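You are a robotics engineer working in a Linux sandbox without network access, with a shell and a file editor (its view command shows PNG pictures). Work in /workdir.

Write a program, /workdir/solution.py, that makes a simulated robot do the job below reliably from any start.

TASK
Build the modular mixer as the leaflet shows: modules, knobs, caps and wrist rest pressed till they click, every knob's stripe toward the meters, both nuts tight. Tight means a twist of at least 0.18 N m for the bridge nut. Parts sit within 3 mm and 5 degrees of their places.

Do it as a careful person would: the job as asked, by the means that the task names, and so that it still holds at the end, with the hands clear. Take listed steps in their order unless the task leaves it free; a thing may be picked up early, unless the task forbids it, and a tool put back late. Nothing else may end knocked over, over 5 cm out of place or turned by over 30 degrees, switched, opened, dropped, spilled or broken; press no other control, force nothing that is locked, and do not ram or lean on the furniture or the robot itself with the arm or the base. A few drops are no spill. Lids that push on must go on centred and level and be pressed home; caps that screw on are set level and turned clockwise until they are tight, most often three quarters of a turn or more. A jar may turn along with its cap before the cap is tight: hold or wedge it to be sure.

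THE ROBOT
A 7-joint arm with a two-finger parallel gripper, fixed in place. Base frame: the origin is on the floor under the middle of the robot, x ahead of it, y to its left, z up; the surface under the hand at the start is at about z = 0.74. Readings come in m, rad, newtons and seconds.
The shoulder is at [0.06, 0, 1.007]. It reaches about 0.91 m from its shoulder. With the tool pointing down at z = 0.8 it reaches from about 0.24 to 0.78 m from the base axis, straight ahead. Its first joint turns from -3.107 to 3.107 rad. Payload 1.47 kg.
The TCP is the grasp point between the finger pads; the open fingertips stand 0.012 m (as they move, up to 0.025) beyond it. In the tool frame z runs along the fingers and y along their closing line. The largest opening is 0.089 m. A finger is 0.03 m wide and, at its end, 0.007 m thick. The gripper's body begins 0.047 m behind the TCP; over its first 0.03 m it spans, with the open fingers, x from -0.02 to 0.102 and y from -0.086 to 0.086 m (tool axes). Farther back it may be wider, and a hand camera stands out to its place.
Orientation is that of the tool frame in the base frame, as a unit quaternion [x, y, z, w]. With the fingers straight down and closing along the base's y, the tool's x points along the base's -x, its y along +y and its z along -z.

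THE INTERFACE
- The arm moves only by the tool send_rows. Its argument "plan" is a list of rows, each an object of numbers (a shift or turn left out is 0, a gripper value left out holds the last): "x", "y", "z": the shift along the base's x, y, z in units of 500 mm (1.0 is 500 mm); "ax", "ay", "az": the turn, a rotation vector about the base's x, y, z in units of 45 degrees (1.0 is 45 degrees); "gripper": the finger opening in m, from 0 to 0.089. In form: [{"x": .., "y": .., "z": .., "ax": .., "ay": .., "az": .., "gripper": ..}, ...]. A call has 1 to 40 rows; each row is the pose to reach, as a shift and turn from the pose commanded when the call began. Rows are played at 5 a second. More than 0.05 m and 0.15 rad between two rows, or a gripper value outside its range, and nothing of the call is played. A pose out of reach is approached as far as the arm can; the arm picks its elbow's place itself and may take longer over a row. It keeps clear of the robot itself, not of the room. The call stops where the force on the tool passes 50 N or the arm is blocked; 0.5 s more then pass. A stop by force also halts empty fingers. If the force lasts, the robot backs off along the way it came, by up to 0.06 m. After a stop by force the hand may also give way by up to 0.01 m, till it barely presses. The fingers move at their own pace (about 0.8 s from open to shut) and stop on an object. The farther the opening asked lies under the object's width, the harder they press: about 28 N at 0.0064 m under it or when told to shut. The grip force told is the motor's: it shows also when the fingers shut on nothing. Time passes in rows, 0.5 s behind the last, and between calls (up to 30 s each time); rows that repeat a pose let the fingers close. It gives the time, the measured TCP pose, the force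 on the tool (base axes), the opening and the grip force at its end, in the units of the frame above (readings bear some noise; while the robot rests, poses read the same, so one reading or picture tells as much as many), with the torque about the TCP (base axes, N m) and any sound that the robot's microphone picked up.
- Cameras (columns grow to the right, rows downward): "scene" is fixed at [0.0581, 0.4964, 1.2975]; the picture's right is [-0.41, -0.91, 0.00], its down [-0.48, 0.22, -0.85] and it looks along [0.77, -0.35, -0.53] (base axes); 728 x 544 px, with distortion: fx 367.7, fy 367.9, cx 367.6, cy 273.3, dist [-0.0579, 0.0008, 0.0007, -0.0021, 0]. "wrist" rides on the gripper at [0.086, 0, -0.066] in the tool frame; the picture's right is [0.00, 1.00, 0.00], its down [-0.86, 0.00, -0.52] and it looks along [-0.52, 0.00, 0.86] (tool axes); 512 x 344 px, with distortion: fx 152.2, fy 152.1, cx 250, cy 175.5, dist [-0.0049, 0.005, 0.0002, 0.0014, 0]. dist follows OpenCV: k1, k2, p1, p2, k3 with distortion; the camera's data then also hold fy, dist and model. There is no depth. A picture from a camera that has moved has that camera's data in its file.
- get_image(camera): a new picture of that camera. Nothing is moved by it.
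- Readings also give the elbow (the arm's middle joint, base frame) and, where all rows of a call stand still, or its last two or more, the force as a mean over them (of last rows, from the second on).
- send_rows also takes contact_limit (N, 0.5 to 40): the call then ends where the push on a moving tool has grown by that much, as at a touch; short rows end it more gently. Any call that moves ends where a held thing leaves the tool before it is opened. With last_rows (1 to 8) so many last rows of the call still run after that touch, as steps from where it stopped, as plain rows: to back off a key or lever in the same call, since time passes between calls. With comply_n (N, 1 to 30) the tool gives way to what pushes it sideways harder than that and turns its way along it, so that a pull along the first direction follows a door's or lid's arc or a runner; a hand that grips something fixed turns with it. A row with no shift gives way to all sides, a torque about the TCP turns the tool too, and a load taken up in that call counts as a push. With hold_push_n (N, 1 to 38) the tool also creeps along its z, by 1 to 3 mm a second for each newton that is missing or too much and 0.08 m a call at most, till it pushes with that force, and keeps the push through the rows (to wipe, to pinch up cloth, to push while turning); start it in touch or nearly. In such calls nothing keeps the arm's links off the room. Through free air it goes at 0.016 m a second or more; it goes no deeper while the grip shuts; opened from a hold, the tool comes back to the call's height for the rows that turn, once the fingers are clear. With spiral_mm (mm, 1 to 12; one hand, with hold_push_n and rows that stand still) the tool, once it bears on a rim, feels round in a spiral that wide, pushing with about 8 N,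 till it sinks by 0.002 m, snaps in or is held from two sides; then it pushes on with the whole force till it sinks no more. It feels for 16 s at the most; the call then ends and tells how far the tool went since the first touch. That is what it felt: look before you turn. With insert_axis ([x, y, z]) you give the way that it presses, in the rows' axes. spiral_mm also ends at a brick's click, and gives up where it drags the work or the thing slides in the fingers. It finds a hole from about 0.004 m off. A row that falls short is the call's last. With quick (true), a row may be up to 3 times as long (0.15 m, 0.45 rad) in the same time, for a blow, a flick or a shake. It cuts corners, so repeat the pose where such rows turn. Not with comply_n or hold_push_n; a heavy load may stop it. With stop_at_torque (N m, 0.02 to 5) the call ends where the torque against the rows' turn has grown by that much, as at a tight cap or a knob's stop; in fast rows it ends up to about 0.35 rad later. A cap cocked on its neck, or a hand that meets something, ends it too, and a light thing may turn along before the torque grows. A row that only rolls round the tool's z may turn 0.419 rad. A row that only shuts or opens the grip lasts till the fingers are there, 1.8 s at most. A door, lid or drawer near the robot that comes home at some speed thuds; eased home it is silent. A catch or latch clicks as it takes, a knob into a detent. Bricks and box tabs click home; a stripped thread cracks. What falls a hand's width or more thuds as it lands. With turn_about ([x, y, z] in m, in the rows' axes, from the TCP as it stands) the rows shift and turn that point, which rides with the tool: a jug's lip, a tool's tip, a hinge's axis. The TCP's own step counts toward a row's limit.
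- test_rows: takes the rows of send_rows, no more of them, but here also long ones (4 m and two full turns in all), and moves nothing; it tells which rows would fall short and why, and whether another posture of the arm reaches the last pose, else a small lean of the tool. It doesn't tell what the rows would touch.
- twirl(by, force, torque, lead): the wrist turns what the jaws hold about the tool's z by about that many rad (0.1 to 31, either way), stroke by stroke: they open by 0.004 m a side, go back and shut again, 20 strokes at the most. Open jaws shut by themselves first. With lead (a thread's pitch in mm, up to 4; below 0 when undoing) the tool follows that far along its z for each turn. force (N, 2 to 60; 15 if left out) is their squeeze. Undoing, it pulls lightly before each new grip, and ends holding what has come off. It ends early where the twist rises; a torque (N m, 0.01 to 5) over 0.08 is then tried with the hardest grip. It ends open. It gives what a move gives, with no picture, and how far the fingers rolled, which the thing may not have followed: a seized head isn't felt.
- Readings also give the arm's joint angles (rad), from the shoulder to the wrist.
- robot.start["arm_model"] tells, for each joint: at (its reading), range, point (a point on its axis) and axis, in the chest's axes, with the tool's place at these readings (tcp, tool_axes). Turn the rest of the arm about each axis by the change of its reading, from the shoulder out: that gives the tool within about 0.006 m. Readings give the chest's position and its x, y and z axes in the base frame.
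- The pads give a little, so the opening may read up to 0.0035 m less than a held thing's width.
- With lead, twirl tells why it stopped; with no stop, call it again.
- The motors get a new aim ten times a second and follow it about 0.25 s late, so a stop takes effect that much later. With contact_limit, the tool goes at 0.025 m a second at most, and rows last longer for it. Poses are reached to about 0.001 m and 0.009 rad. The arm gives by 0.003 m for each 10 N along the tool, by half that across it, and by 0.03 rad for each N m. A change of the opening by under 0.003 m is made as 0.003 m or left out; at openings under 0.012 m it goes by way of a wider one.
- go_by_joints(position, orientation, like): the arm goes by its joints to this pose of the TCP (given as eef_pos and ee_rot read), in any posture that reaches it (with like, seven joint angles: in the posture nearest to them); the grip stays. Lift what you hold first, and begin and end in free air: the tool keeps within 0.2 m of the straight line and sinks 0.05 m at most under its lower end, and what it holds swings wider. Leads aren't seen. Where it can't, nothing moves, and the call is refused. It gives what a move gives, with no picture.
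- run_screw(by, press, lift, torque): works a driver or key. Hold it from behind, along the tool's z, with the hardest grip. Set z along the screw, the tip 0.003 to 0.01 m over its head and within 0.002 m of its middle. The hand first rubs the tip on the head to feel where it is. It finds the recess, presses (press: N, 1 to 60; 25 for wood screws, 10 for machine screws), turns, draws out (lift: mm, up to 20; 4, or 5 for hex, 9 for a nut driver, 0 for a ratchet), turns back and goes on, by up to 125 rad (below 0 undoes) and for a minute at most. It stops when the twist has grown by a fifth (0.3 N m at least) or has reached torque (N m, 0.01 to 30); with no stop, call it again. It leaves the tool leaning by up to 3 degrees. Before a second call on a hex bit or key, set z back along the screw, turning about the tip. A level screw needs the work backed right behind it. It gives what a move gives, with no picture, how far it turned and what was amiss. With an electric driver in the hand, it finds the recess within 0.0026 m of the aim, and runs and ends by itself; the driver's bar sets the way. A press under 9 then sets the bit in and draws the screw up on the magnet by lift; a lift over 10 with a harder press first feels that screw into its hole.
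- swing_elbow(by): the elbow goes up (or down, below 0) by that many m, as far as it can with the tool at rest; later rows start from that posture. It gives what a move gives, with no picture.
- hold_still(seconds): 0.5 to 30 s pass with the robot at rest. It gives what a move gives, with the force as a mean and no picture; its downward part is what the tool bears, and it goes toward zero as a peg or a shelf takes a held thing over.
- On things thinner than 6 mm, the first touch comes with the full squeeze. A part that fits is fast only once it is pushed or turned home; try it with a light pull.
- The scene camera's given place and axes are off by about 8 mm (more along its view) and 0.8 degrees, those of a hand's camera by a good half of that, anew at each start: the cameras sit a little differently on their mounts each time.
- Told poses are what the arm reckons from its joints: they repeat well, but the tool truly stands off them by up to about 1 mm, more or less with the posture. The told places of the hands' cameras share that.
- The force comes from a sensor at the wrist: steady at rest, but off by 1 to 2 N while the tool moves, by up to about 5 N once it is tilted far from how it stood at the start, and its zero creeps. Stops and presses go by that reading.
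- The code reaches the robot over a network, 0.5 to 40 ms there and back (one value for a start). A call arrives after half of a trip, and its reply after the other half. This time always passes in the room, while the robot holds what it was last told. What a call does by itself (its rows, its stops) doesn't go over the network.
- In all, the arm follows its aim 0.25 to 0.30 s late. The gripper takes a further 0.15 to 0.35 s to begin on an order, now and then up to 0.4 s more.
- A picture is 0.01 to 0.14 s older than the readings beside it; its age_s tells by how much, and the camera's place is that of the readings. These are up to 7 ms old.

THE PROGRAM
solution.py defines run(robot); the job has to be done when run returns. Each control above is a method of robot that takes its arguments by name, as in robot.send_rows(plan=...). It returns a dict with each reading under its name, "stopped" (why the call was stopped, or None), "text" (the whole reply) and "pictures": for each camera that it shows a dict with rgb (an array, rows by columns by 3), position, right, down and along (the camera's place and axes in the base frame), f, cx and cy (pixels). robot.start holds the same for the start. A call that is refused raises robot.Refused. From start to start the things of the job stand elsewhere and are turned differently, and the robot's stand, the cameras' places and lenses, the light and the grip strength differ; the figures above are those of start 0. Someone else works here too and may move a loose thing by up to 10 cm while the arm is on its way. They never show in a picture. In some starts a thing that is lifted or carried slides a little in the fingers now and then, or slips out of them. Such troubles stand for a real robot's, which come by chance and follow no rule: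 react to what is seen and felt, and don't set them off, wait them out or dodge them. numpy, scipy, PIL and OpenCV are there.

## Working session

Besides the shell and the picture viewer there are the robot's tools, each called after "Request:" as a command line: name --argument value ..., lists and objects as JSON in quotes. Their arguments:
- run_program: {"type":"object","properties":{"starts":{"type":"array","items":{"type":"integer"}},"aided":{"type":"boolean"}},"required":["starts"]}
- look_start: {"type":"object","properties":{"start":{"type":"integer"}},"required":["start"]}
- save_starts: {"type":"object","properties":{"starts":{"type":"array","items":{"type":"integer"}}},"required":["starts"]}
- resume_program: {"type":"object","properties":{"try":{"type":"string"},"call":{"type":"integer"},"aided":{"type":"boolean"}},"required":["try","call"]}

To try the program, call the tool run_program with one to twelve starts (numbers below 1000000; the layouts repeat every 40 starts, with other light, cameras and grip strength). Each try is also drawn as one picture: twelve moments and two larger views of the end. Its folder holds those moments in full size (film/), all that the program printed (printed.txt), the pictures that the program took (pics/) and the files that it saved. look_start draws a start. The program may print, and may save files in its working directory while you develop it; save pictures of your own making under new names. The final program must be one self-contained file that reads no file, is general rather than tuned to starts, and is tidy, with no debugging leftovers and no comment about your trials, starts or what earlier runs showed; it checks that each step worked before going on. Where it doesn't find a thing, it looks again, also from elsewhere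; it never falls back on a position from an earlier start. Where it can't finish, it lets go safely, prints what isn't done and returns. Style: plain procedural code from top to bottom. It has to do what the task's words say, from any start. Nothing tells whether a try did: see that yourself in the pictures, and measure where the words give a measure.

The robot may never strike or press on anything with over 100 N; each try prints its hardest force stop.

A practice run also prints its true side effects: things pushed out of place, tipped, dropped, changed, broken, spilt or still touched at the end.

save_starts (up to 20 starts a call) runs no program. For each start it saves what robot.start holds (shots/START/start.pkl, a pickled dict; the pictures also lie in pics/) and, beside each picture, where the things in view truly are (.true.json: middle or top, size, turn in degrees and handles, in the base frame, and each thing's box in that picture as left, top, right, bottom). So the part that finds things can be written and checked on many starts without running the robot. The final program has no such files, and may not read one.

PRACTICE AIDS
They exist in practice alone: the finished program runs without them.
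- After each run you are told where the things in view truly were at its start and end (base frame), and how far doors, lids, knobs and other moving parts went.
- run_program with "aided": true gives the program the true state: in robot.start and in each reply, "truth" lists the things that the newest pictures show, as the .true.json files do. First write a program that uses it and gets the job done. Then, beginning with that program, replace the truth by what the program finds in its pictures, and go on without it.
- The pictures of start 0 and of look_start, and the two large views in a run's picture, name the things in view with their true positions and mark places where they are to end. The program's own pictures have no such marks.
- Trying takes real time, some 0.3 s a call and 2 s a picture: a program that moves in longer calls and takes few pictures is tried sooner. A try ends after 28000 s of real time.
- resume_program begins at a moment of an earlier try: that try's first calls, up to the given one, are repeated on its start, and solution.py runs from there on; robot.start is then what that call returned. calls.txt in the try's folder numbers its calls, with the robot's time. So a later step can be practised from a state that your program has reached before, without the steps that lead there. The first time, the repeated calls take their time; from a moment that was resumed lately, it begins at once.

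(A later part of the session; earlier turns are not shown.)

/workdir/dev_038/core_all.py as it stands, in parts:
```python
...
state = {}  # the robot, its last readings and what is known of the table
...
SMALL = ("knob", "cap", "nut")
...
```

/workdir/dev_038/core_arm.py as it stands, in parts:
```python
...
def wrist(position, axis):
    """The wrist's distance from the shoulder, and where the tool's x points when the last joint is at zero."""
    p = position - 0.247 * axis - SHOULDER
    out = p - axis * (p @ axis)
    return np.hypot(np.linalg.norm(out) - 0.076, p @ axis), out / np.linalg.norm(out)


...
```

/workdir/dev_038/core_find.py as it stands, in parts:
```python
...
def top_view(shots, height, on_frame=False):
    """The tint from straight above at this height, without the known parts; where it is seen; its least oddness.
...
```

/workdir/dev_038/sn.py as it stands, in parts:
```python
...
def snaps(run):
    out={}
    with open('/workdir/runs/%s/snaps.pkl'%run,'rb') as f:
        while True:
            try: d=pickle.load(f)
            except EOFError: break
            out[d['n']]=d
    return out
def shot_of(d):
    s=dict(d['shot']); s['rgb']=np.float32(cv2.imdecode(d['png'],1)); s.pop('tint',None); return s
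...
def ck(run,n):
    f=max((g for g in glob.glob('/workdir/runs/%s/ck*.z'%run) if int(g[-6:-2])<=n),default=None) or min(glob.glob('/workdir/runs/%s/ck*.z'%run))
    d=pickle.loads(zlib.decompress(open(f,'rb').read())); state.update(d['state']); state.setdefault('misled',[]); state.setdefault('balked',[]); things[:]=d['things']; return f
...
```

```bash
cd /workdir; cat dev/core_arm.py dev/core_fallen.py; cat dev/m1.py dev/load.py; ls dev
```

```text
# ---------------------------------------------------------------- the arm

SHOULDER = np.array([0.06, 0.0, 1.007])
WIDE = 0.089


def wrist(position, axis):
    """The wrist's distance from the shoulder, and where the tool's x points when the last joint is at zero."""
    p = position - 0.247 * axis - SHOULDER
    out = p - axis * (p @ axis)
    return np.hypot(np.linalg.norm(out) - 0.076, p @ axis), out / np.linalg.norm(out)


def spin_of(tool):
    out = wrist(tool[:3, 3], tool[:3, 2])[1]
    return np.arctan2(np.cross(tool[:3, 0], out) @ tool[:3, 2], out @ tool[:3, 0])


def tool_at(position, axis, spin):
    axis = axis / np.linalg.norm(axis)
    out = wrist(position, axis)[1]
    x = out * np.cos(spin) + np.cross(out, axis) * np.sin(spin)
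    return pose(position, np.column_stack([x, np.cross(axis, x), axis]))


def reachable(tool, spare=0.0):
    stretch = wrist(tool[:3, 3], tool[:3, 2])[0]
    behind_tool = tool[:3, 3] - 0.2 * tool[:3, 2]
    return (0.16 < stretch < 0.644 - spare and abs(spin_of(tool)) < 2.9 - 12 * spare
            and min(np.hypot(*tool[:2, 3]), np.hypot(*behind_tool[:2])) > 0.23 + spare)


def take_reading(reply):
    state["reply"], state["width"] = reply, reply["width"]
    state["tool"] = pose(reply["eef_pos"] + state["bias"], Rotation.from_quat(reply["ee_rot"]).as_matrix())
    if "heard" in reply["text"]:
        state["heard"] += reply["text"].split("heard")[1].splitlines()[0]
    return reply


def play(poses, opening=None, **limits):
    """Send poses as rows; returns why the arm stopped early, or None."""
    for first in range(0, len(poses), 40):
        rows, aim = [], state["aim"]
        for target in poses[first:first + 40]:
            values = np.r_[(target[:3, 3] - aim[:3, 3]) / 0.5, turn_between(aim, target) / (np.pi / 4)]
            rows.append(dict(zip(("x", "y", "z", "ax", "ay", "az"), values.tolist())))
            if opening is not None:
                rows[-1]["gripper"] = float(opening)
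        reply = take_reading(state["robot"].send_rows(plan=rows, **limits))
        stopped = reply["stopped"] or ("out of reach" if "out of reach" in reply["text"] else None)
        astray = np.linalg.norm(state["tool"][:3, 3] - target[:3, 3]) > 0.002
        state["aim"] = state["tool"] if stopped or astray or "hold_push_n" in limits else target
        if stopped:
            return stopped
    return None


def straight(a, b, step=0.04, turn_step=0.13):
    shift, turn = b[:3, 3] - a[:3, 3], turn_between(a, b)
    count = int(max(np.linalg.norm(shift) / step, np.linalg.norm(turn) / turn_step)) + 1
    return [nudged(a, shift * s, turn * s) for s in np.arange(1, count + 1) / count]


def move(target, opening=None, step=0.04, **limits):
    return play(straight(state["aim"], target, step) + [target], opening, **limits)


def set_grip(opening):
    return play([state["aim"]] * 3, opening)


def settle(target, within):
    """Reach a pose closely, by aiming off by what is left over."""
    stopped = move(target, step=0.01)
    for _ in range(3):
        shift, turn = target[:3, 3] - state["tool"][:3, 3], turn_between(state["tool"], target)
        if stopped or np.linalg.norm(shift[:2]) < within and np.linalg.norm(turn) < 8 * within:
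            break
        stopped = move(nudged(state["aim"], shift * (0.8, 0.8, 0), turn))
    return stopped


def polar(tool):
    """A tool pose as azimuth, radius, height, its axis seen from that azimuth, and the last joint's angle."""
    azimuth = heading(tool[:3, 3])
    return np.r_[azimuth, np.hypot(*tool[:2, 3]), tool[2, 3], tool[:3, 2] @ flat(0, 0, azimuth)[:3, :3], spin_of(tool)]


def from_polar(v):
    turn = flat(0, 0, v[0])[:3, :3]
    return tool_at(turn @ (v[1], 0, v[2]), turn @ v[3:6], v[6])


def sweep(a, b):
    """Poses from one polar pose to another, on an arc round the base."""
    count = 1
    while True:
        poses = [from_polar(v) for v in np.linspace(a, b, count + 1)]
        worst = max(max(np.linalg.norm(p[:3, 3] - q[:3, 3]) / 0.022, np.linalg.norm(turn_between(p, q)) / 0.13)
                    for p, q in zip(poses, poses[1:]))
        if worst < 1 and abs(a[6] - b[6]) < 2 * count:
            return poses
        count = max(count + 1, int(count * min(worst, 4)))


def look():
    """A picture from the hand's camera."""
    shot = make_shot(state["robot"].get_image(camera="wrist")["pictures"]["wrist"], state["width"])
    change = shot["tool"][:3, 3] - state["tool"][:3, 3]
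    state["bias"], state["aim"], state["tool"] = state["bias"] + change, shifted(state["aim"], change), shot["tool"]
    return shot


def outward(azimuth, radius, height, tilt, spin=0.0):
    return from_polar(np.array([azimuth, radius, height, np.sin(tilt), 0, -np.cos(tilt), spin]))


def unwind(azimuth):
    """Go high over the table in the plain posture, with the elbow up and the last joint near its middle."""
    for height in (1.0, 0.98, 1.03):
        target = outward(azimuth, 0.45, height, 0.3)
        with suppress(state["robot"].Refused):
            take_reading(state["robot"].go_by_joints(
                position=(target[:3, 3] - state["bias"]).tolist(),
                orientation=Rotation.from_matrix(target[:3, :3]).as_quat().tolist(),
                like=[float(heading(target[:3, 3] - SHOULDER)), 0.0, 0.0, 2.0, 0.0, 1.0, 0.0]))
            state["aim"] = state["tool"]
            return


# ---------------------------------------------------------------- long parts that have fallen onto something

def edge_maps(shot):
    """For eight directions across, how plainly an edge runs through or next to each pixel."""
    if "edges" not in shot:
        gy, gx = np.gradient(np.log(blur(shot["rgb"], 0.7) + 25), axis=(0, 1))
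        steps = [1.5 * np.linalg.norm(gx * x + gy * y, axis=2) for x, y, _ in circle(16)[:8]]
        steps = [np.float32(np.maximum(step - 0.7 * other, 0)) for step, other in zip(steps, np.roll(steps, 4, 0))]
        shot["edges"] = np.array([blur(cv2.dilate(s / (s + 0.15), np.ones((2, 2))), 0.6) for s in steps])
        shot["edges"] *= unexplained(shot, []) > 0.9
    return shot["edges"]


def edge_match(shot, points, ways):
    """How plainly the picture shows an edge at each of these points, running that way."""
    at = project(shot, points)
    along, seen = project(shot, points + MM * ways) - at, in_picture(shot, at)
    across = np.rint(np.arctan2(along[..., 0], -along[..., 1]) * 8 / np.pi).astype(int) % 8
    at = np.rint(at).astype(int) * seen[..., None]
    return edge_maps(shot)[across, at[..., 1], at[..., 0]] * seen


def straight_edges(shot):
    """The camera's place, and its rays to both ends of each long straight edge in the picture."""
    layers = np.uint8(np.clip(95 * np.log(shot["rgb"] / 18 + 1), 0, 255))
    ends = [cv2.createLineSegmentDetector().detect(layers[..., i].copy())[0] for i in (0, 2)]
    ends = np.vstack([np.zeros((0, 2, 2))] + [e.reshape(-1, 2, 2) for e in ends if e is not None])
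    return camera(shot)[:3, 3], rays(shot, ends[np.linalg.norm(ends[:, 0] - ends[:, 1], axis=1) > 30])


def lines_in_the_air(shots, count):
    """Long straight edges that stand above all that is known, each as its two ends, the plainest first.
    Each edge in a picture is put at the depth at which the other pictures bear it out best."""
    sights, relief, found, lines = [straight_edges(shot) for shot in shots], heights(), [], []
    for eye, own in sights:
        planes = [(np.cross(others[:, 0], others[:, 1]), at - eye) for at, others in sights if at is not eye]
        for ray in own:
            depths = np.vstack([(normals @ apart)[:, None] / (normals @ ray.T) for normals, apart in planes])
            ends = eye + depths[..., None] * ray
            length = np.linalg.norm(ends[:, 1] - ends[:, 0], axis=1)
            ends = ends[(length > 0.04) & (length < 0.26) & np.all(np.abs(ends[..., 2] - TABLE - 0.1) < 0.11, 1)]
            if len(ends):
                points, way = np.linspace(ends[:, 0], ends[:, 1], 16, axis=1), np.diff(ends, axis=1)
                unit = way / np.linalg.norm(way, axis=2)[..., None]
                plain = np.array([edge_match(shot, points, unit).mean(1) for shot in shots])
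                clear = -np.median(rise(points, relief), 1)
                score = (plain.min(0) + plain.mean(0)) * np.where(clear > 0.0025, 1, 1.2)
                best = score.argmax()
                if 0.0025 < clear[best] < 0.11 and np.all((state["top"] & (state["tall"] == 0))[cell_of(points[best])]):
                    found.append((score[best] * np.linalg.norm(way[best]) ** 0.5, ends[best]))
    for _, ends in sorted(found, key=lambda f: -f[0]):
        apart = [np.linalg.norm(np.cross(ends - a, b - a), axis=1).max() / np.linalg.norm(b - a) for a, b in lines]
        if min(apart, default=1) > 0.004:
            lines.append(ends)
    return lines[:count]


def rate(kind, places, shots):
    """How well the edges of a part in each of many poses match the pictures."""
    shape, total, count = MODELS[kind], 0.0, 0.0
    edges = shape["edges"][::len(shape["edges"]) // 150 + 1]
    outside = edges[:, :3] + 0.75 * edges[:, 12:] * (edges[:, 6:9] + edges[:, 9:12])
    sides = np.array([v / np.linalg.norm(v) for v in product(np.arange(-2.5, 3), repeat=3)])
    shown = np.array([~behind(shape["hides"], np.eye(4), shape["middle"] + 0.25 * s, outside, -0.0007) for s in sides])
    points, ways = (np.einsum("nij,kj->nki", places[:, :3, :3], v) for v in (outside, edges[:, 3:6]))
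    points += places[:, None, :3, 3]
    for shot in shots:
        toward = np.einsum("nij,ni->nj", places[:, :3, :3], camera(shot)[:3, 3] - points.mean(1))
        seen = shown[np.argmax(toward @ sides.T, 1)]
        total, count = total + np.sum(seen * (edge_match(shot, points, ways) - 0.2), 1), count + seen.sum(1)
    return total / np.sqrt(count * len(edges) * len(shots))


def fallen_places(kind, shots, count):
    """Likely poses of a long part: each of its long edges is laid on each line in the air, rolled about it and slid."""
    shape, relief, found = MODELS[kind], heights(), []
    long = np.eye(3)[shape["half"].argmax()]
    boxes = [box.reshape(3, 2) for box in shape["boxes"] if np.diff(box)[::2] @ long > 0.1]
    edges = np.unique([corner - corner * long for box in boxes for corner in product(*box)], axis=0)
    edges -= 0.25 * shape["edges"][:, 12].max() * np.sign(edges - shape["middle"]) * (1 - long)
    axes = np.c_[np.cross(long, UP), long, UP]
    hung = np.array([pose(turn=(0, roll, 0)) @ pose(turn=UP * end) @ inverse(pose(edge, axes))
                     for edge in edges for end in (0, np.pi) for roll in np.radians(np.arange(0, 360, 6))])
    cores = np.array([core_of(kind, place)[::12] for place in hung])
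    slides = np.array([local(0, y, 0) for y in range(-75, 76, 3)])
    for a, b in lines_in_the_air(shots, 36):
        way = (b - a) / np.linalg.norm(b - a)
        across = np.cross(way, UP + MM) / np.linalg.norm(np.cross(way, UP + MM))
        on_line = pose((a + b) / 2, np.c_[across, way, np.cross(across, way)])
        free = hung[np.mean(rise(apply(on_line, cores), relief) > 0.002, 1) < 0.25]
        if len(free):
            places = on_line @ slides[:, None] @ free[np.argsort(-rate(kind, on_line @ free, shots))[:16]]
            rates = rate(kind, places.reshape(-1, 4, 4), shots).reshape(len(slides), -1)
            found += [(rates[i, j], places[i, j]) for j, i in enumerate(rates.argmax(0))]
    return [place for _, place in sorted(found, key=lambda f: -f[0])[:count]]


def fallen_trials(shots):
    """Fits of the missing long parts in any pose in which they touch something, and of a module in a free bay."""
    trials, relief = [], heights()
    for kind in {t["kind"] for t in missing()} - set(SMALL) if things[0]["pose"] is not None else ():
        for place in fallen_places(kind, shots, 20):
            trial = {"kind": kind, "pose": place}
            trial["merit"] = refine(trial, shots, ANY_WAY) + bonus(trial, shots) - 0.04
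            if rise(apply(trial["pose"], MODELS[kind]["skin"]), relief).max() > -0.008 and colour_fits(trial, shots):
                trials.append(trial)
        for seat in free_seats({"kind": kind, "colour": None}) if kind == "module" else ():
            trials.append(fitted(kind, things[0]["pose"] @ shifted(seat, UP * 0.004), shots, 0.003, 0.02))
            trials[-1]["merit"] -= 0.2
    return trials
exec(open('/workdir/dev/sn.py').read())
# m1.py RUN : recompute the pieces of map_table and keep them
run=sys.argv[1]; S=snaps(run); f=ck(run,0); n0=int(f[-6:-2])
shots=[shot_of(S[n]) for n in sorted(S) if n<=n0]
old=state['tall'].copy(); state['tall']*=0
keep=[t['pose'] for t in things]
for t in things:
    if t['kind'] in SMALL: t['pose']=None
top=table_outline(shots); tint,seen,least=top_view(shots,0)
pickle.dump(dict(top=top,tint=np.float16(tint),seen=seen,least=np.float16(least),old=old),open('/tmp/map_%s.pkl'%run,'wb'))
import pickle,sys,glob,time
exec(''.join(open('/workdir/dev/'+f).read() for f in FILES))
build.sh
c1.py
c2.py
c3.py
c4.py
core_all.py
core_arm.py
core_cal.py
core_fallen.py
core_find.py
core_fit.py
core_job.py
core_models.py
core_parts.py
core_plan.py
crop.py
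cropat.py
d6.npy
data.py
devtools.py
e1.py
e2.py
e3.py
e4.py
e_common.py
exp_move.py
f1.py
f10.py
f11.py
f12.py
f2.py
f3.py
f4.py
f5.py
f6.py
f7.py
f8.py
f9.py
frames.pkl
g1.pkl
g1.py
g2.py
g3.py
g4.py
g5.py
g6.py
h1.py
k1.py
k2.pkl
k2.py
k3.pkl
k3.py
k4.py
k5.py
k6.py
k7.py
k8.py
lg.sh
lib0.py
lint.py
load.py
long0.pkl
long35.pkl
m1.py
m2.py
m3.py
m4.py
m5.py
m6.py
m7.py
mk.sh
mont.py
mount6.npy
mounts.pkl
n1.py
new_fallen.py
nuts.py
odd.py
p1.py
p2.py
q1.py
q2.py
q3.py
q4.py
q5.py
rel.py
s1.py
slips.py
sm.sh
sn.py
st.py
st2.py
sub.py
t2.py
t3.py
v1.py
v2.py
vis.py
wrap.py
x_drop.py
x_nut_head.py
```

```bash
cd /workdir; export OMP_NUM_THREADS=1; cat > dev/o1.py <<'EOF'
exec(open('/workdir/dev/sn.py').read())
run=sys.argv[1]; S=snaps(run); f=ck(run,0); n0=int(f[-6:-2])
shots=[shot_of(S[n]) for n in sorted(S) if n<=int(sys.argv[2])]
print('table',np.exp(state['table'])-8)
for t in things:
    if t['kind'] in SMALL: t['pose']=None
tint,seen,least=top_view(shots,0.013)
def show(a): return np.ascontiguousarray(a[120:600,130:850][::-1,::-1])
a=np.uint8(np.clip(150*np.exp(tint),0,255))[...,::-1]*seen[...,None]
b=np.dstack([np.uint8(state['tall']/0.3*255),np.uint8(state['top']*90),np.uint8(np.clip(least,0,2)*100*seen)])
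cv2.imwrite('/workdir/v/t.png',cv2.resize(np.vstack([show(a),show(b)]),None,fx=1.4,fy=1.4))
for s in shots: print(s['n'], np.percentile(s['rgb'].reshape(-1,3),[50,90],axis=0).round().tolist(), round(float(np.mean(s['rgb'].max(2)>=252)),2), round(float(np.mean(s['rgb'].min(2)>=250)),2))
EOF
python3 dev/o1.py 038_start323 34
```

```text
table [245.813  263.1807 262.5822]
3 [[189.0, 216.0, 229.0], [255.0, 255.0, 255.0]] 0.48 0.19
5 [[209.0, 253.0, 254.0], [255.0, 255.0, 255.0]] 0.6 0.26
7 [[244.0, 254.0, 254.0], [255.0, 255.0, 255.0]] 0.58 0.44
9 [[205.0, 236.0, 242.0], [255.0, 255.0, 255.0]] 0.51 0.28
11 [[147.0, 175.0, 224.0], [255.0, 255.0, 255.0]] 0.42 0.26
13 [[215.0, 228.0, 219.0], [255.0, 255.0, 255.0]] 0.51 0.31
15 [[151.0, 175.0, 218.0], [255.0, 255.0, 255.0]] 0.4 0.31
17 [[132.0, 159.0, 205.0], [255.0, 255.0, 255.0]] 0.34 0.25
20 [[197.0, 221.0, 245.0], [254.0, 255.0, 255.0]] 0.5 0.12
22 [[167.0, 183.0, 208.0], [255.0, 255.0, 255.0]] 0.44 0.18
24 [[117.0, 142.0, 190.0], [252.0, 255.0, 255.0]] 0.3 0.11
26 [[143.0, 144.0, 173.0], [244.0, 255.0, 255.0]] 0.34 0.07
28 [[207.0, 220.0, 234.0], [255.0, 255.0, 255.0]] 0.49 0.33
30 [[166.0, 176.0, 203.0], [255.0, 255.0, 255.0]] 0.42 0.19
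32 [[174.0, 183.0, 198.0], [255.0, 255.0, 255.0]] 0.42 0.13
34 [[196.0, 216.0, 242.0], [255.0, 255.0, 255.0]] 0.49 0.18
```

View /workdir/v/t.png

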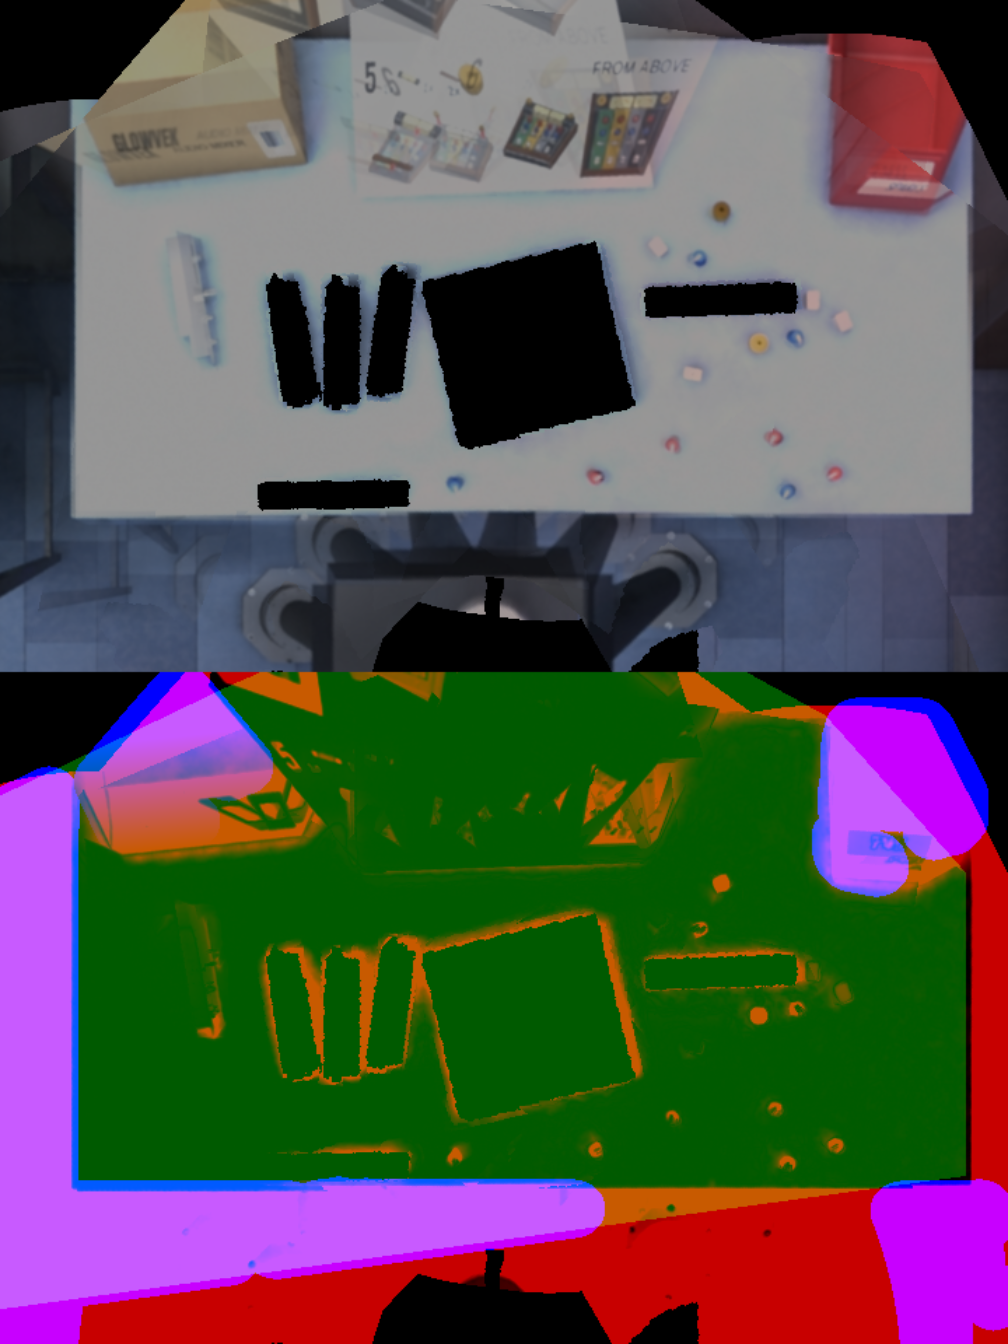

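```bash
cd /workdir; export OMP_NUM_THREADS=1; cat > dev/o2.py <<'EOF'
import glob,zlib,pickle,numpy as np,re,cv2
out={}
for d in sorted(glob.glob('/workdir/runs/0*_start*')):
    n=int(d.split('start')[1])
    f=sorted(glob.glob(d+'/ck*.z'))
    if not f: continue
    try: s=pickle.loads(zlib.decompress(open(f[0],'rb').read()))['state']
    except Exception as e: continue
    if 'table' not in s: continue
    w=cv2.imread(d+'/pics/000_wrist.png'); sc=cv2.imread(d+'/pics/000_scene.png')
    if w is None: continue
    out[n]=(d.split('/')[-1],np.exp(s['table'])-8,np.mean(w.max(2)>=252),np.mean(w.min(2)>=250),np.mean(sc.max(2)>=252),sc.mean())
L=sorted(out.values(),key=lambda v:-v[1][0])
print(len(L))
for v in L[:22]+L[len(L)//2:len(L)//2+2]+L[-6:]: print(v[0],v[1].round(),'%.2f %.2f | scene %.2f %.0f'%v[2:])
EOF
python3 dev/o2.py; ls shots | wc -l; ls shots | head -100 | tr '\n' ' '
```

```text
169
038_start323 [246. 263. 263.] 0.60 0.35 | scene 0.00 88
034_start282 [202. 231. 250.] 0.00 0.00 | scene 0.06 106
025_start217 [199. 224. 254.] 0.16 0.00 | scene 0.00 95
027_start225 [188. 217. 254.] 0.05 0.00 | scene 0.02 106
032_start265 [184. 212. 241.] 0.02 0.00 | scene 0.00 99
024_start202 [183. 222. 255.] 0.00 0.00 | scene 0.00 90
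014_start63 [182. 219. 255.] 0.18 0.05 | scene 0.00 93
020_start194 [178. 204. 213.] 0.00 0.00 | scene 0.00 89
032_start270 [176. 209. 248.] 0.01 0.00 | scene 0.02 108
024_start208 [175. 202. 233.] 0.00 0.00 | scene 0.00 96
036_start299 [174. 197. 211.] 0.00 0.00 | scene 0.00 84
038_start318 [173. 206. 253.] 0.06 0.00 | scene 0.05 107
035_start287 [172. 205. 243.] 0.05 0.00 | scene 0.01 102
024_start204 [172. 199. 226.] 0.00 0.00 | scene 0.01 93
038_start324 [172. 201. 236.] 0.00 0.00 | scene 0.03 101
015_start12 [171. 214. 254.] 0.01 0.00 | scene 0.04 120
034_start273 [171. 192. 224.] 0.00 0.00 | scene 0.00 95
036_start300 [171. 208. 251.] 0.02 0.00 | scene 0.00 85
032_start266 [171. 204. 245.] 0.00 0.00 | scene 0.00 88
019_start165 [171. 200. 244.] 0.00 0.00 | scene 0.05 102
024_start203 [170. 195. 226.] 0.00 0.00 | scene 0.00 96
036_start301 [168. 198. 248.] 0.00 0.00 | scene 0.00 94
038_start327 [145. 171. 204.] 0.00 0.00 | scene 0.00 84
037_start310 [145. 182. 227.] 0.00 0.00 | scene 0.00 88
030_start241 [119. 144. 176.] 0.00 0.00 | scene 0.00 82
034_start272 [114. 137. 170.] 0.00 0.00 | scene 0.00 75
015_start11 [113. 130. 158.] 0.00 0.00 | scene 0.00 78
020_start192 [113. 133. 162.] 0.00 0.00 | scene 0.00 75
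036_start295 [111. 136. 163.] 0.00 0.00 | scene 0.00 77
014_start4 [110. 130. 158.] 0.00 0.00 | scene 0.00 70
40
0 1 10 11 12 13 14 15 16 17 18 19 2 20 21 22 23 24 25 26 27 28 29 3 30 31 32 33 34 35 36 37 38 39 4 5 6 7 8 9 
```

View /workdir/runs/038_start323/pics/000_scene.png

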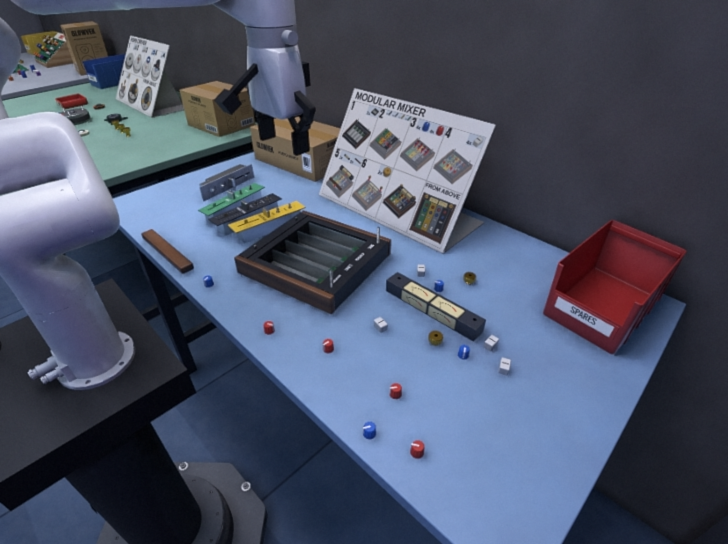

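Request:
save_starts --starts '[1003,1043,1083,1123,1163,1203,1243,1283,1323,1363,1000,1001,1002,1004,1005,1006,1007,1008,1009,1010]'

```text
shots/1003: start.pkl, pics/000_scene.true.json, pics/000_wrist.true.json
shots/1043: start.pkl, pics/000_scene.true.json, pics/000_wrist.true.json
shots/1083: start.pkl, pics/000_scene.true.json, pics/000_wrist.true.json
shots/1123: start.pkl, pics/000_scene.true.json, pics/000_wrist.true.json
shots/1163: start.pkl, pics/000_scene.true.json, pics/000_wrist.true.json
shots/1203: start.pkl, pics/000_scene.true.json, pics/000_wrist.true.json
shots/1243: start.pkl, pics/000_scene.true.json, pics/000_wrist.true.json
shots/1283: start.pkl, pics/000_scene.true.json, pics/000_wrist.true.json
shots/1323: start.pkl, pics/000_scene.true.json, pics/000_wrist.true.json
shots/1363: start.pkl, pics/000_scene.true.json, pics/000_wrist.true.json
shots/1000: start.pkl, pics/000_scene.true.json, pics/000_wrist.true.json
shots/1001: start.pkl, pics/000_scene.true.json, pics/000_wrist.true.json
shots/1002: start.pkl, pics/000_scene.true.json, pics/000_wrist.true.json
shots/1004: start.pkl, pics/000_scene.true.json, pics/000_wrist.true.json
shots/1005: start.pkl, pics/000_scene.true.json, pics/000_wrist.true.json
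shots/1006: start.pkl, pics/000_scene.true.json, pics/000_wrist.true.json
shots/1007: start.pkl, pics/000_scene.true.json, pics/000_wrist.true.json
shots/1008: start.pkl, pics/000_scene.true.json, pics/000_wrist.true.json
shots/1009: start.pkl, pics/000_scene.true.json, pics/000_wrist.true.json
shots/1010: start.pkl, pics/000_scene.true.json, pics/000_wrist.true.json
```

```bash
cd /workdir; export OMP_NUM_THREADS=1; cat > dev/o3.py <<'EOF'
import glob,numpy as np,cv2,sys
L=[]
for d in glob.glob('/workdir/shots/*'):
    n=int(d.split('/')[-1])
    if n<int(sys.argv[1]): continue
    w=cv2.imread(glob.glob(d+'/pics/*wrist.png')[0])[...,::-1]; sc=cv2.imread(glob.glob(d+'/pics/*scene.png')[0])[...,::-1]
    L.append((n,np.percentile(w.reshape(-1,3),75,axis=0),np.mean(w.max(2)>=252),np.mean(w.min(2)>=250),np.percentile(sc.reshape(-1,3),90,axis=0),np.mean(sc.max(2)>=252)))
L.sort(key=lambda v:-v[1].sum()); print(len(L))
for v in L[:int(sys.argv[2])]+L[-2:]: print(v[0],v[1],'%.2f %.2f'%v[2:4],'| scene',v[4],'%.2f'%v[5])
print('scene extremes',[(v[0],v[4].round().tolist()) for v in sorted(L,key=lambda v:-v[4].sum())[:3]])
EOF
python3 dev/o3.py 1000 18
```

```text
20
1005 [154. 179. 195.] 0.00 0.00 | scene [136. 143. 147.] 0.00
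1123 [149. 155. 173.] 0.00 0.00 | scene [175. 185. 208.] 0.02
1243 [147. 154. 172.] 0.00 0.00 | scene [120. 135. 161.] 0.01
1163 [130. 155. 186.] 0.00 0.00 | scene [144. 161. 176.] 0.00
1007 [128. 151. 167.] 0.00 0.00 | scene [154. 179. 199.] 0.00
1083 [118. 141. 180.] 0.00 0.00 | scene [167. 193. 230.] 0.05
1006 [117. 140. 170.] 0.00 0.00 | scene [138. 171. 192.] 0.00
1002 [115. 139. 159.] 0.00 0.00 | scene [130. 151. 179.] 0.00
1043 [107. 131. 169.] 0.00 0.00 | scene [153. 171. 195.] 0.00
1004 [120. 136. 148.] 0.00 0.00 | scene [158. 173. 183.] 0.00
1003 [112. 134. 146.] 0.00 0.00 | scene [147. 169. 180.] 0.00
1323 [114. 126. 146.] 0.00 0.00 | scene [140. 163. 181.] 0.00
1203 [101. 125. 159.] 0.00 0.00 | scene [160. 179. 208.] 0.00
1363 [108. 124. 148.] 0.00 0.00 | scene [159. 167. 197.] 0.00
1010 [106. 122. 150.] 0.00 0.00 | scene [131. 142. 155.] 0.00
1009 [110. 121. 136.] 0.00 0.00 | scene [134. 143. 161.] 0.00
1283 [106. 116. 128.] 0.00 0.00 | scene [120. 133. 150.] 0.00
1000 [ 98. 109. 126.] 0.00 0.00 | scene [134. 156. 175.] 0.00
1001 [ 86. 104. 128.] 0.00 0.00 | scene [149. 159. 171.] 0.00
1008 [96. 94. 99.] 0.00 0.00 | scene [134. 147. 149.] 0.00
scene extremes [(1083, [167.0, 193.0, 230.0]), (1123, [175.0, 185.0, 208.0]), (1203, [160.0, 179.0, 208.0])]
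```

Request:
save_starts --starts '[323,1011,1012,1013,1014,1015,1016,1017,1018,1019,1020,1021,1022,1023,1024,1025,1026,1027,1028,1029]'

```text
shots/323: start.pkl, pics/000_scene.true.json, pics/000_wrist.true.json
shots/1011: start.pkl, pics/000_scene.true.json, pics/000_wrist.true.json
shots/1012: start.pkl, pics/000_scene.true.json, pics/000_wrist.true.json
shots/1013: start.pkl, pics/000_scene.true.json, pics/000_wrist.true.json
shots/1014: start.pkl, pics/000_scene.true.json, pics/000_wrist.true.json
shots/1015: start.pkl, pics/000_scene.true.json, pics/000_wrist.true.json
shots/1016: start.pkl, pics/000_scene.true.json, pics/000_wrist.true.json
shots/1017: start.pkl, pics/000_scene.true.json, pics/000_wrist.true.json
shots/1018: start.pkl, pics/000_scene.true.json, pics/000_wrist.true.json
shots/1019: start.pkl, pics/000_scene.true.json, pics/000_wrist.true.json
shots/1020: start.pkl, pics/000_scene.true.json, pics/000_wrist.true.json
shots/1021: start.pkl, pics/000_scene.true.json, pics/000_wrist.true.json
shots/1022: start.pkl, pics/000_scene.true.json, pics/000_wrist.true.json
shots/1023: start.pkl, pics/000_scene.true.json, pics/000_wrist.true.json
shots/1024: start.pkl, pics/000_scene.true.json, pics/000_wrist.true.json
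shots/1025: start.pkl, pics/000_scene.true.json, pics/000_wrist.true.json
shots/1026: start.pkl, pics/000_scene.true.json, pics/000_wrist.true.json
shots/1027: start.pkl, pics/000_scene.true.json, pics/000_wrist.true.json
shots/1028: start.pkl, pics/000_scene.true.json, pics/000_wrist.true.json
shots/1029: start.pkl, pics/000_scene.true.json, pics/000_wrist.true.json
```

Request:
save_starts --starts '[1030,1031,1032,1033,1034,1035,1036,1037,1038,1039,1040,1041,1042,1044,1045,1046,1047,1048,1049,1050]'

```text
shots/1030: start.pkl, pics/000_scene.true.json, pics/000_wrist.true.json
shots/1031: start.pkl, pics/000_scene.true.json, pics/000_wrist.true.json
shots/1032: start.pkl, pics/000_scene.true.json, pics/000_wrist.true.json
shots/1033: start.pkl, pics/000_scene.true.json, pics/000_wrist.true.json
shots/1034: start.pkl, pics/000_scene.true.json, pics/000_wrist.true.json
shots/1035: start.pkl, pics/000_scene.true.json, pics/000_wrist.true.json
shots/1036: start.pkl, pics/000_scene.true.json, pics/000_wrist.true.json
shots/1037: start.pkl, pics/000_scene.true.json, pics/000_wrist.true.json
shots/1038: start.pkl, pics/000_scene.true.json, pics/000_wrist.true.json
shots/1039: start.pkl, pics/000_scene.true.json, pics/000_wrist.true.json
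shots/1040: start.pkl, pics/000_scene.true.json, pics/000_wrist.true.json
shots/1041: start.pkl, pics/000_scene.true.json, pics/000_wrist.true.json
shots/1042: start.pkl, pics/000_scene.true.json, pics/000_wrist.true.json
shots/1044: start.pkl, pics/000_scene.true.json, pics/000_wrist.true.json
shots/1045: start.pkl, pics/000_scene.true.json, pics/000_wrist.true.json
shots/1046: start.pkl, pics/000_scene.true.json, pics/000_wrist.true.json
shots/1047: start.pkl, pics/000_scene.true.json, pics/000_wrist.true.json
shots/1048: start.pkl, pics/000_scene.true.json, pics/000_wrist.true.json
shots/1049: start.pkl, pics/000_scene.true.json, pics/000_wrist.true.json
shots/1050: start.pkl, pics/000_scene.true.json, pics/000_wrist.true.json
```

Request:
save_starts --starts '[1051,1052,1053,1054,1055,1056,1057,1058,1059,1060,1061,1062,1063,1064,1065,1066,1067,1068,1069,1070]'

```text
shots/1051: start.pkl, pics/000_scene.true.json, pics/000_wrist.true.json
shots/1052: start.pkl, pics/000_scene.true.json, pics/000_wrist.true.json
shots/1053: start.pkl, pics/000_scene.true.json, pics/000_wrist.true.json
shots/1054: start.pkl, pics/000_scene.true.json, pics/000_wrist.true.json
shots/1055: start.pkl, pics/000_scene.true.json, pics/000_wrist.true.json
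shots/1056: start.pkl, pics/000_scene.true.json, pics/000_wrist.true.json
shots/1057: start.pkl, pics/000_scene.true.json, pics/000_wrist.true.json
shots/1058: start.pkl, pics/000_scene.true.json, pics/000_wrist.true.json
shots/1059: start.pkl, pics/000_scene.true.json, pics/000_wrist.true.json
shots/1060: start.pkl, pics/000_scene.true.json, pics/000_wrist.true.json
shots/1061: start.pkl, pics/000_scene.true.json, pics/000_wrist.true.json
shots/1062: start.pkl, pics/000_scene.true.json, pics/000_wrist.true.json
shots/1063: start.pkl, pics/000_scene.true.json, pics/000_wrist.true.json
shots/1064: start.pkl, pics/000_scene.true.json, pics/000_wrist.true.json
shots/1065: start.pkl, pics/000_scene.true.json, pics/000_wrist.true.json
shots/1066: start.pkl, pics/000_scene.true.json, pics/000_wrist.true.json
shots/1067: start.pkl, pics/000_scene.true.json, pics/000_wrist.true.json
shots/1068: start.pkl, pics/000_scene.true.json, pics/000_wrist.true.json
shots/1069: start.pkl, pics/000_scene.true.json, pics/000_wrist.true.json
shots/1070: start.pkl, pics/000_scene.true.json, pics/000_wrist.true.json
```

Request:
save_starts --starts '[1071,1072,1073,1074,1075,1076,1077,1078,1079,1080,1081,1082,1084,1085,1086,1087,1088,1089,1090,1091]'

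```text
shots/1071: start.pkl, pics/000_scene.true.json, pics/000_wrist.true.json
shots/1072: start.pkl, pics/000_scene.true.json, pics/000_wrist.true.json
shots/1073: start.pkl, pics/000_scene.true.json, pics/000_wrist.true.json
shots/1074: start.pkl, pics/000_scene.true.json, pics/000_wrist.true.json
shots/1075: start.pkl, pics/000_scene.true.json, pics/000_wrist.true.json
shots/1076: start.pkl, pics/000_scene.true.json, pics/000_wrist.true.json
shots/1077: start.pkl, pics/000_scene.true.json, pics/000_wrist.true.json
shots/1078: start.pkl, pics/000_scene.true.json, pics/000_wrist.true.json
shots/1079: start.pkl, pics/000_scene.true.json, pics/000_wrist.true.json
shots/1080: start.pkl, pics/000_scene.true.json, pics/000_wrist.true.json
shots/1081: start.pkl, pics/000_scene.true.json, pics/000_wrist.true.json
shots/1082: start.pkl, pics/000_scene.true.json, pics/000_wrist.true.json
shots/1084: start.pkl, pics/000_scene.true.json, pics/000_wrist.true.json
shots/1085: start.pkl, pics/000_scene.true.json, pics/000_wrist.true.json
shots/1086: start.pkl, pics/000_scene.true.json, pics/000_wrist.true.json
shots/1087: start.pkl, pics/000_scene.true.json, pics/000_wrist.true.json
shots/1088: start.pkl, pics/000_scene.true.json, pics/000_wrist.true.json
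shots/1089: start.pkl, pics/000_scene.true.json, pics/000_wrist.true.json
shots/1090: start.pkl, pics/000_scene.true.json, pics/000_wrist.true.json
shots/1091: start.pkl, pics/000_scene.true.json, pics/000_wrist.true.json
```

Request:
save_starts --starts '[1092,1093,1094,1095,1096,1097,1098,1099,1100,1101,1102,1103,1104,1105,1106,1107,1108,1109,1110,1111]'

```text
shots/1092: start.pkl, pics/000_scene.true.json, pics/000_wrist.true.json
shots/1093: start.pkl, pics/000_scene.true.json, pics/000_wrist.true.json
shots/1094: start.pkl, pics/000_scene.true.json, pics/000_wrist.true.json
shots/1095: start.pkl, pics/000_scene.true.json, pics/000_wrist.true.json
shots/1096: start.pkl, pics/000_scene.true.json, pics/000_wrist.true.json
shots/1097: start.pkl, pics/000_scene.true.json, pics/000_wrist.true.json
shots/1098: start.pkl, pics/000_scene.true.json, pics/000_wrist.true.json
shots/1099: start.pkl, pics/000_scene.true.json, pics/000_wrist.true.json
shots/1100: start.pkl, pics/000_scene.true.json, pics/000_wrist.true.json
shots/1101: start.pkl, pics/000_scene.true.json, pics/000_wrist.true.json
shots/1102: start.pkl, pics/000_scene.true.json, pics/000_wrist.true.json
shots/1103: start.pkl, pics/000_scene.true.json, pics/000_wrist.true.json
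shots/1104: start.pkl, pics/000_scene.true.json, pics/000_wrist.true.json
shots/1105: start.pkl, pics/000_scene.true.json, pics/000_wrist.true.json
shots/1106: start.pkl, pics/000_scene.true.json, pics/000_wrist.true.json
shots/1107: start.pkl, pics/000_scene.true.json, pics/000_wrist.true.json
shots/1108: start.pkl, pics/000_scene.true.json, pics/000_wrist.true.json
shots/1109: start.pkl, pics/000_scene.true.json, pics/000_wrist.true.json
shots/1110: start.pkl, pics/000_scene.true.json, pics/000_wrist.true.json
shots/1111: start.pkl, pics/000_scene.true.json, pics/000_wrist.true.json
```

```bash
cd /workdir; python3 dev/o3.py 300 10; python3 - <<'EOF'
import cv2,numpy as np
a=cv2.imread('/workdir/runs/038_start323/pics/000_wrist.png'); b=cv2.imread('/workdir/shots/323/pics/000_wrist.png'); c=cv2.imread('/workdir/shots/1003/pics/000_wrist.png'); d=cv2.imread('/workdir/shots/3/pics/000_wrist.png')
cv2.imwrite('/workdir/v/t.png',np.vstack([np.hstack([a,b]),np.hstack([c,d])]))
EOF
cat shots/323/pics/000_wrist.json
```

```text
120
323 [255. 255. 255.] 0.60 0.35 | scene [131. 155. 198.] 0.00
1075 [231. 253. 253.] 0.29 0.18 | scene [189. 205. 206.] 0.01
1019 [215.   244.25 248.  ] 0.29 0.08 | scene [132. 154. 178.] 0.00
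1064 [157. 179. 211.] 0.00 0.00 | scene [153. 184. 218.] 0.02
1061 [164. 177. 196.] 0.04 0.00 | scene [185. 205. 237.] 0.01
1005 [154. 179. 195.] 0.00 0.00 | scene [136. 143. 147.] 0.00
1020 [130. 176. 221.] 0.12 0.00 | scene [131. 149. 177.] 0.00
1089 [148. 164. 192.] 0.00 0.00 | scene [206. 231. 254.] 0.13
1106 [134. 165. 204.] 0.07 0.00 | scene [144. 165. 193.] 0.00
1011 [143. 163. 192.] 0.00 0.00 | scene [166. 192. 197.] 0.00
1008 [96. 94. 99.] 0.00 0.00 | scene [134. 147. 149.] 0.00
1012 [ 82.  87. 100.] 0.00 0.00 | scene [141. 164. 183.] 0.00
scene extremes [(1089, [206.0, 231.0, 254.0]), (1065, [201.0, 231.0, 235.0]), (1080, [184.0, 213.0, 236.0])]
{"position": [0.3739, -0.0552, 1.1014], "right": [-0.0013, 1.0, 0.0001], "down": [0.8553, 0.0011, 0.5183], "along": [0.5183, 0.0008, -0.8553], "f": 152.2, "cx": 250.0, "cy": 175.5, "fy": 152.1, "dist": [-0.0049, 0.005, 0.0002, 0.0014, 0], "model": "radial", "age_s": 0.042}
```

View /workdir/v/t.png

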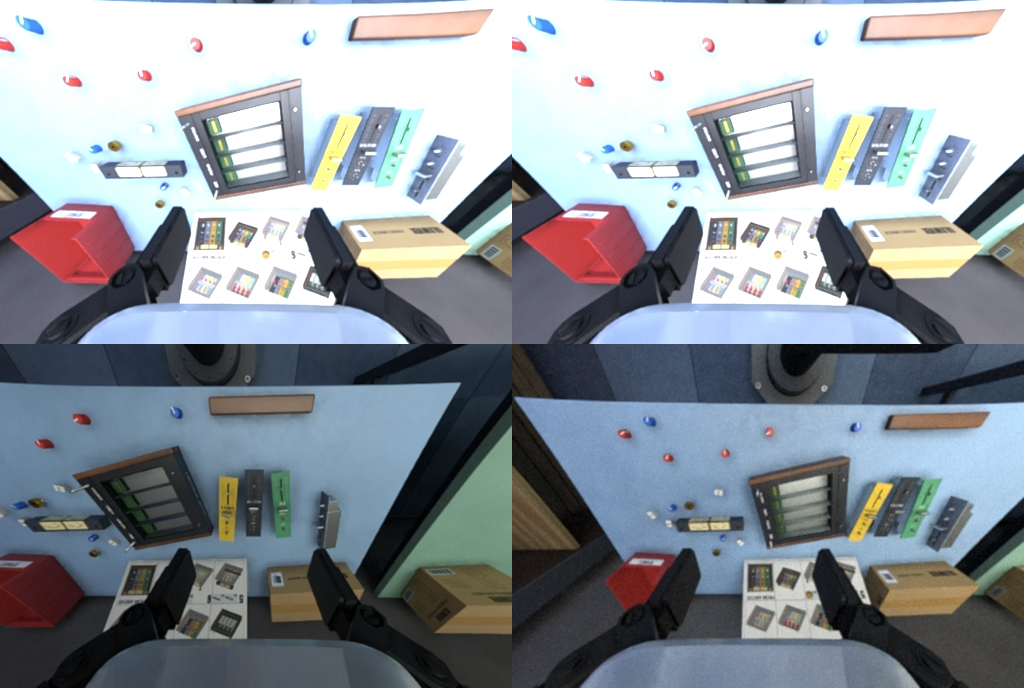

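```bash
cd /workdir; export OMP_NUM_THREADS=1
python3 - <<'EOF'
import cv2,numpy as np
ims=[cv2.imread('/workdir/shots/%d/pics/000_wrist.png'%n) for n in (1075,1019)]
import sys; sys.argv=['x']
exec(open('/workdir/dev/sn.py').read())
S=snaps('038_start323')
for n in (123,125,700,772): 
    k=min(S,key=lambda k:abs(k-n)); ims.append(np.uint8(shot_of(S[k])['rgb'][...,::-1]))
cv2.imwrite('/workdir/v/t.png',cv2.resize(np.vstack([np.hstack(ims[i:i+2]) for i in (0,2,4)]),None,fx=1.2,fy=1.2))
EOF
grep -n "ADVANCE\|confirm @\|inspect\|PLAN\|FEED\|PRESS\|LOSE" runs/038_start323/log.txt | awk -F: '$1>900' | cut -d: -f2- | cut -c1-150 | head -50
```

```text
(no output)
```

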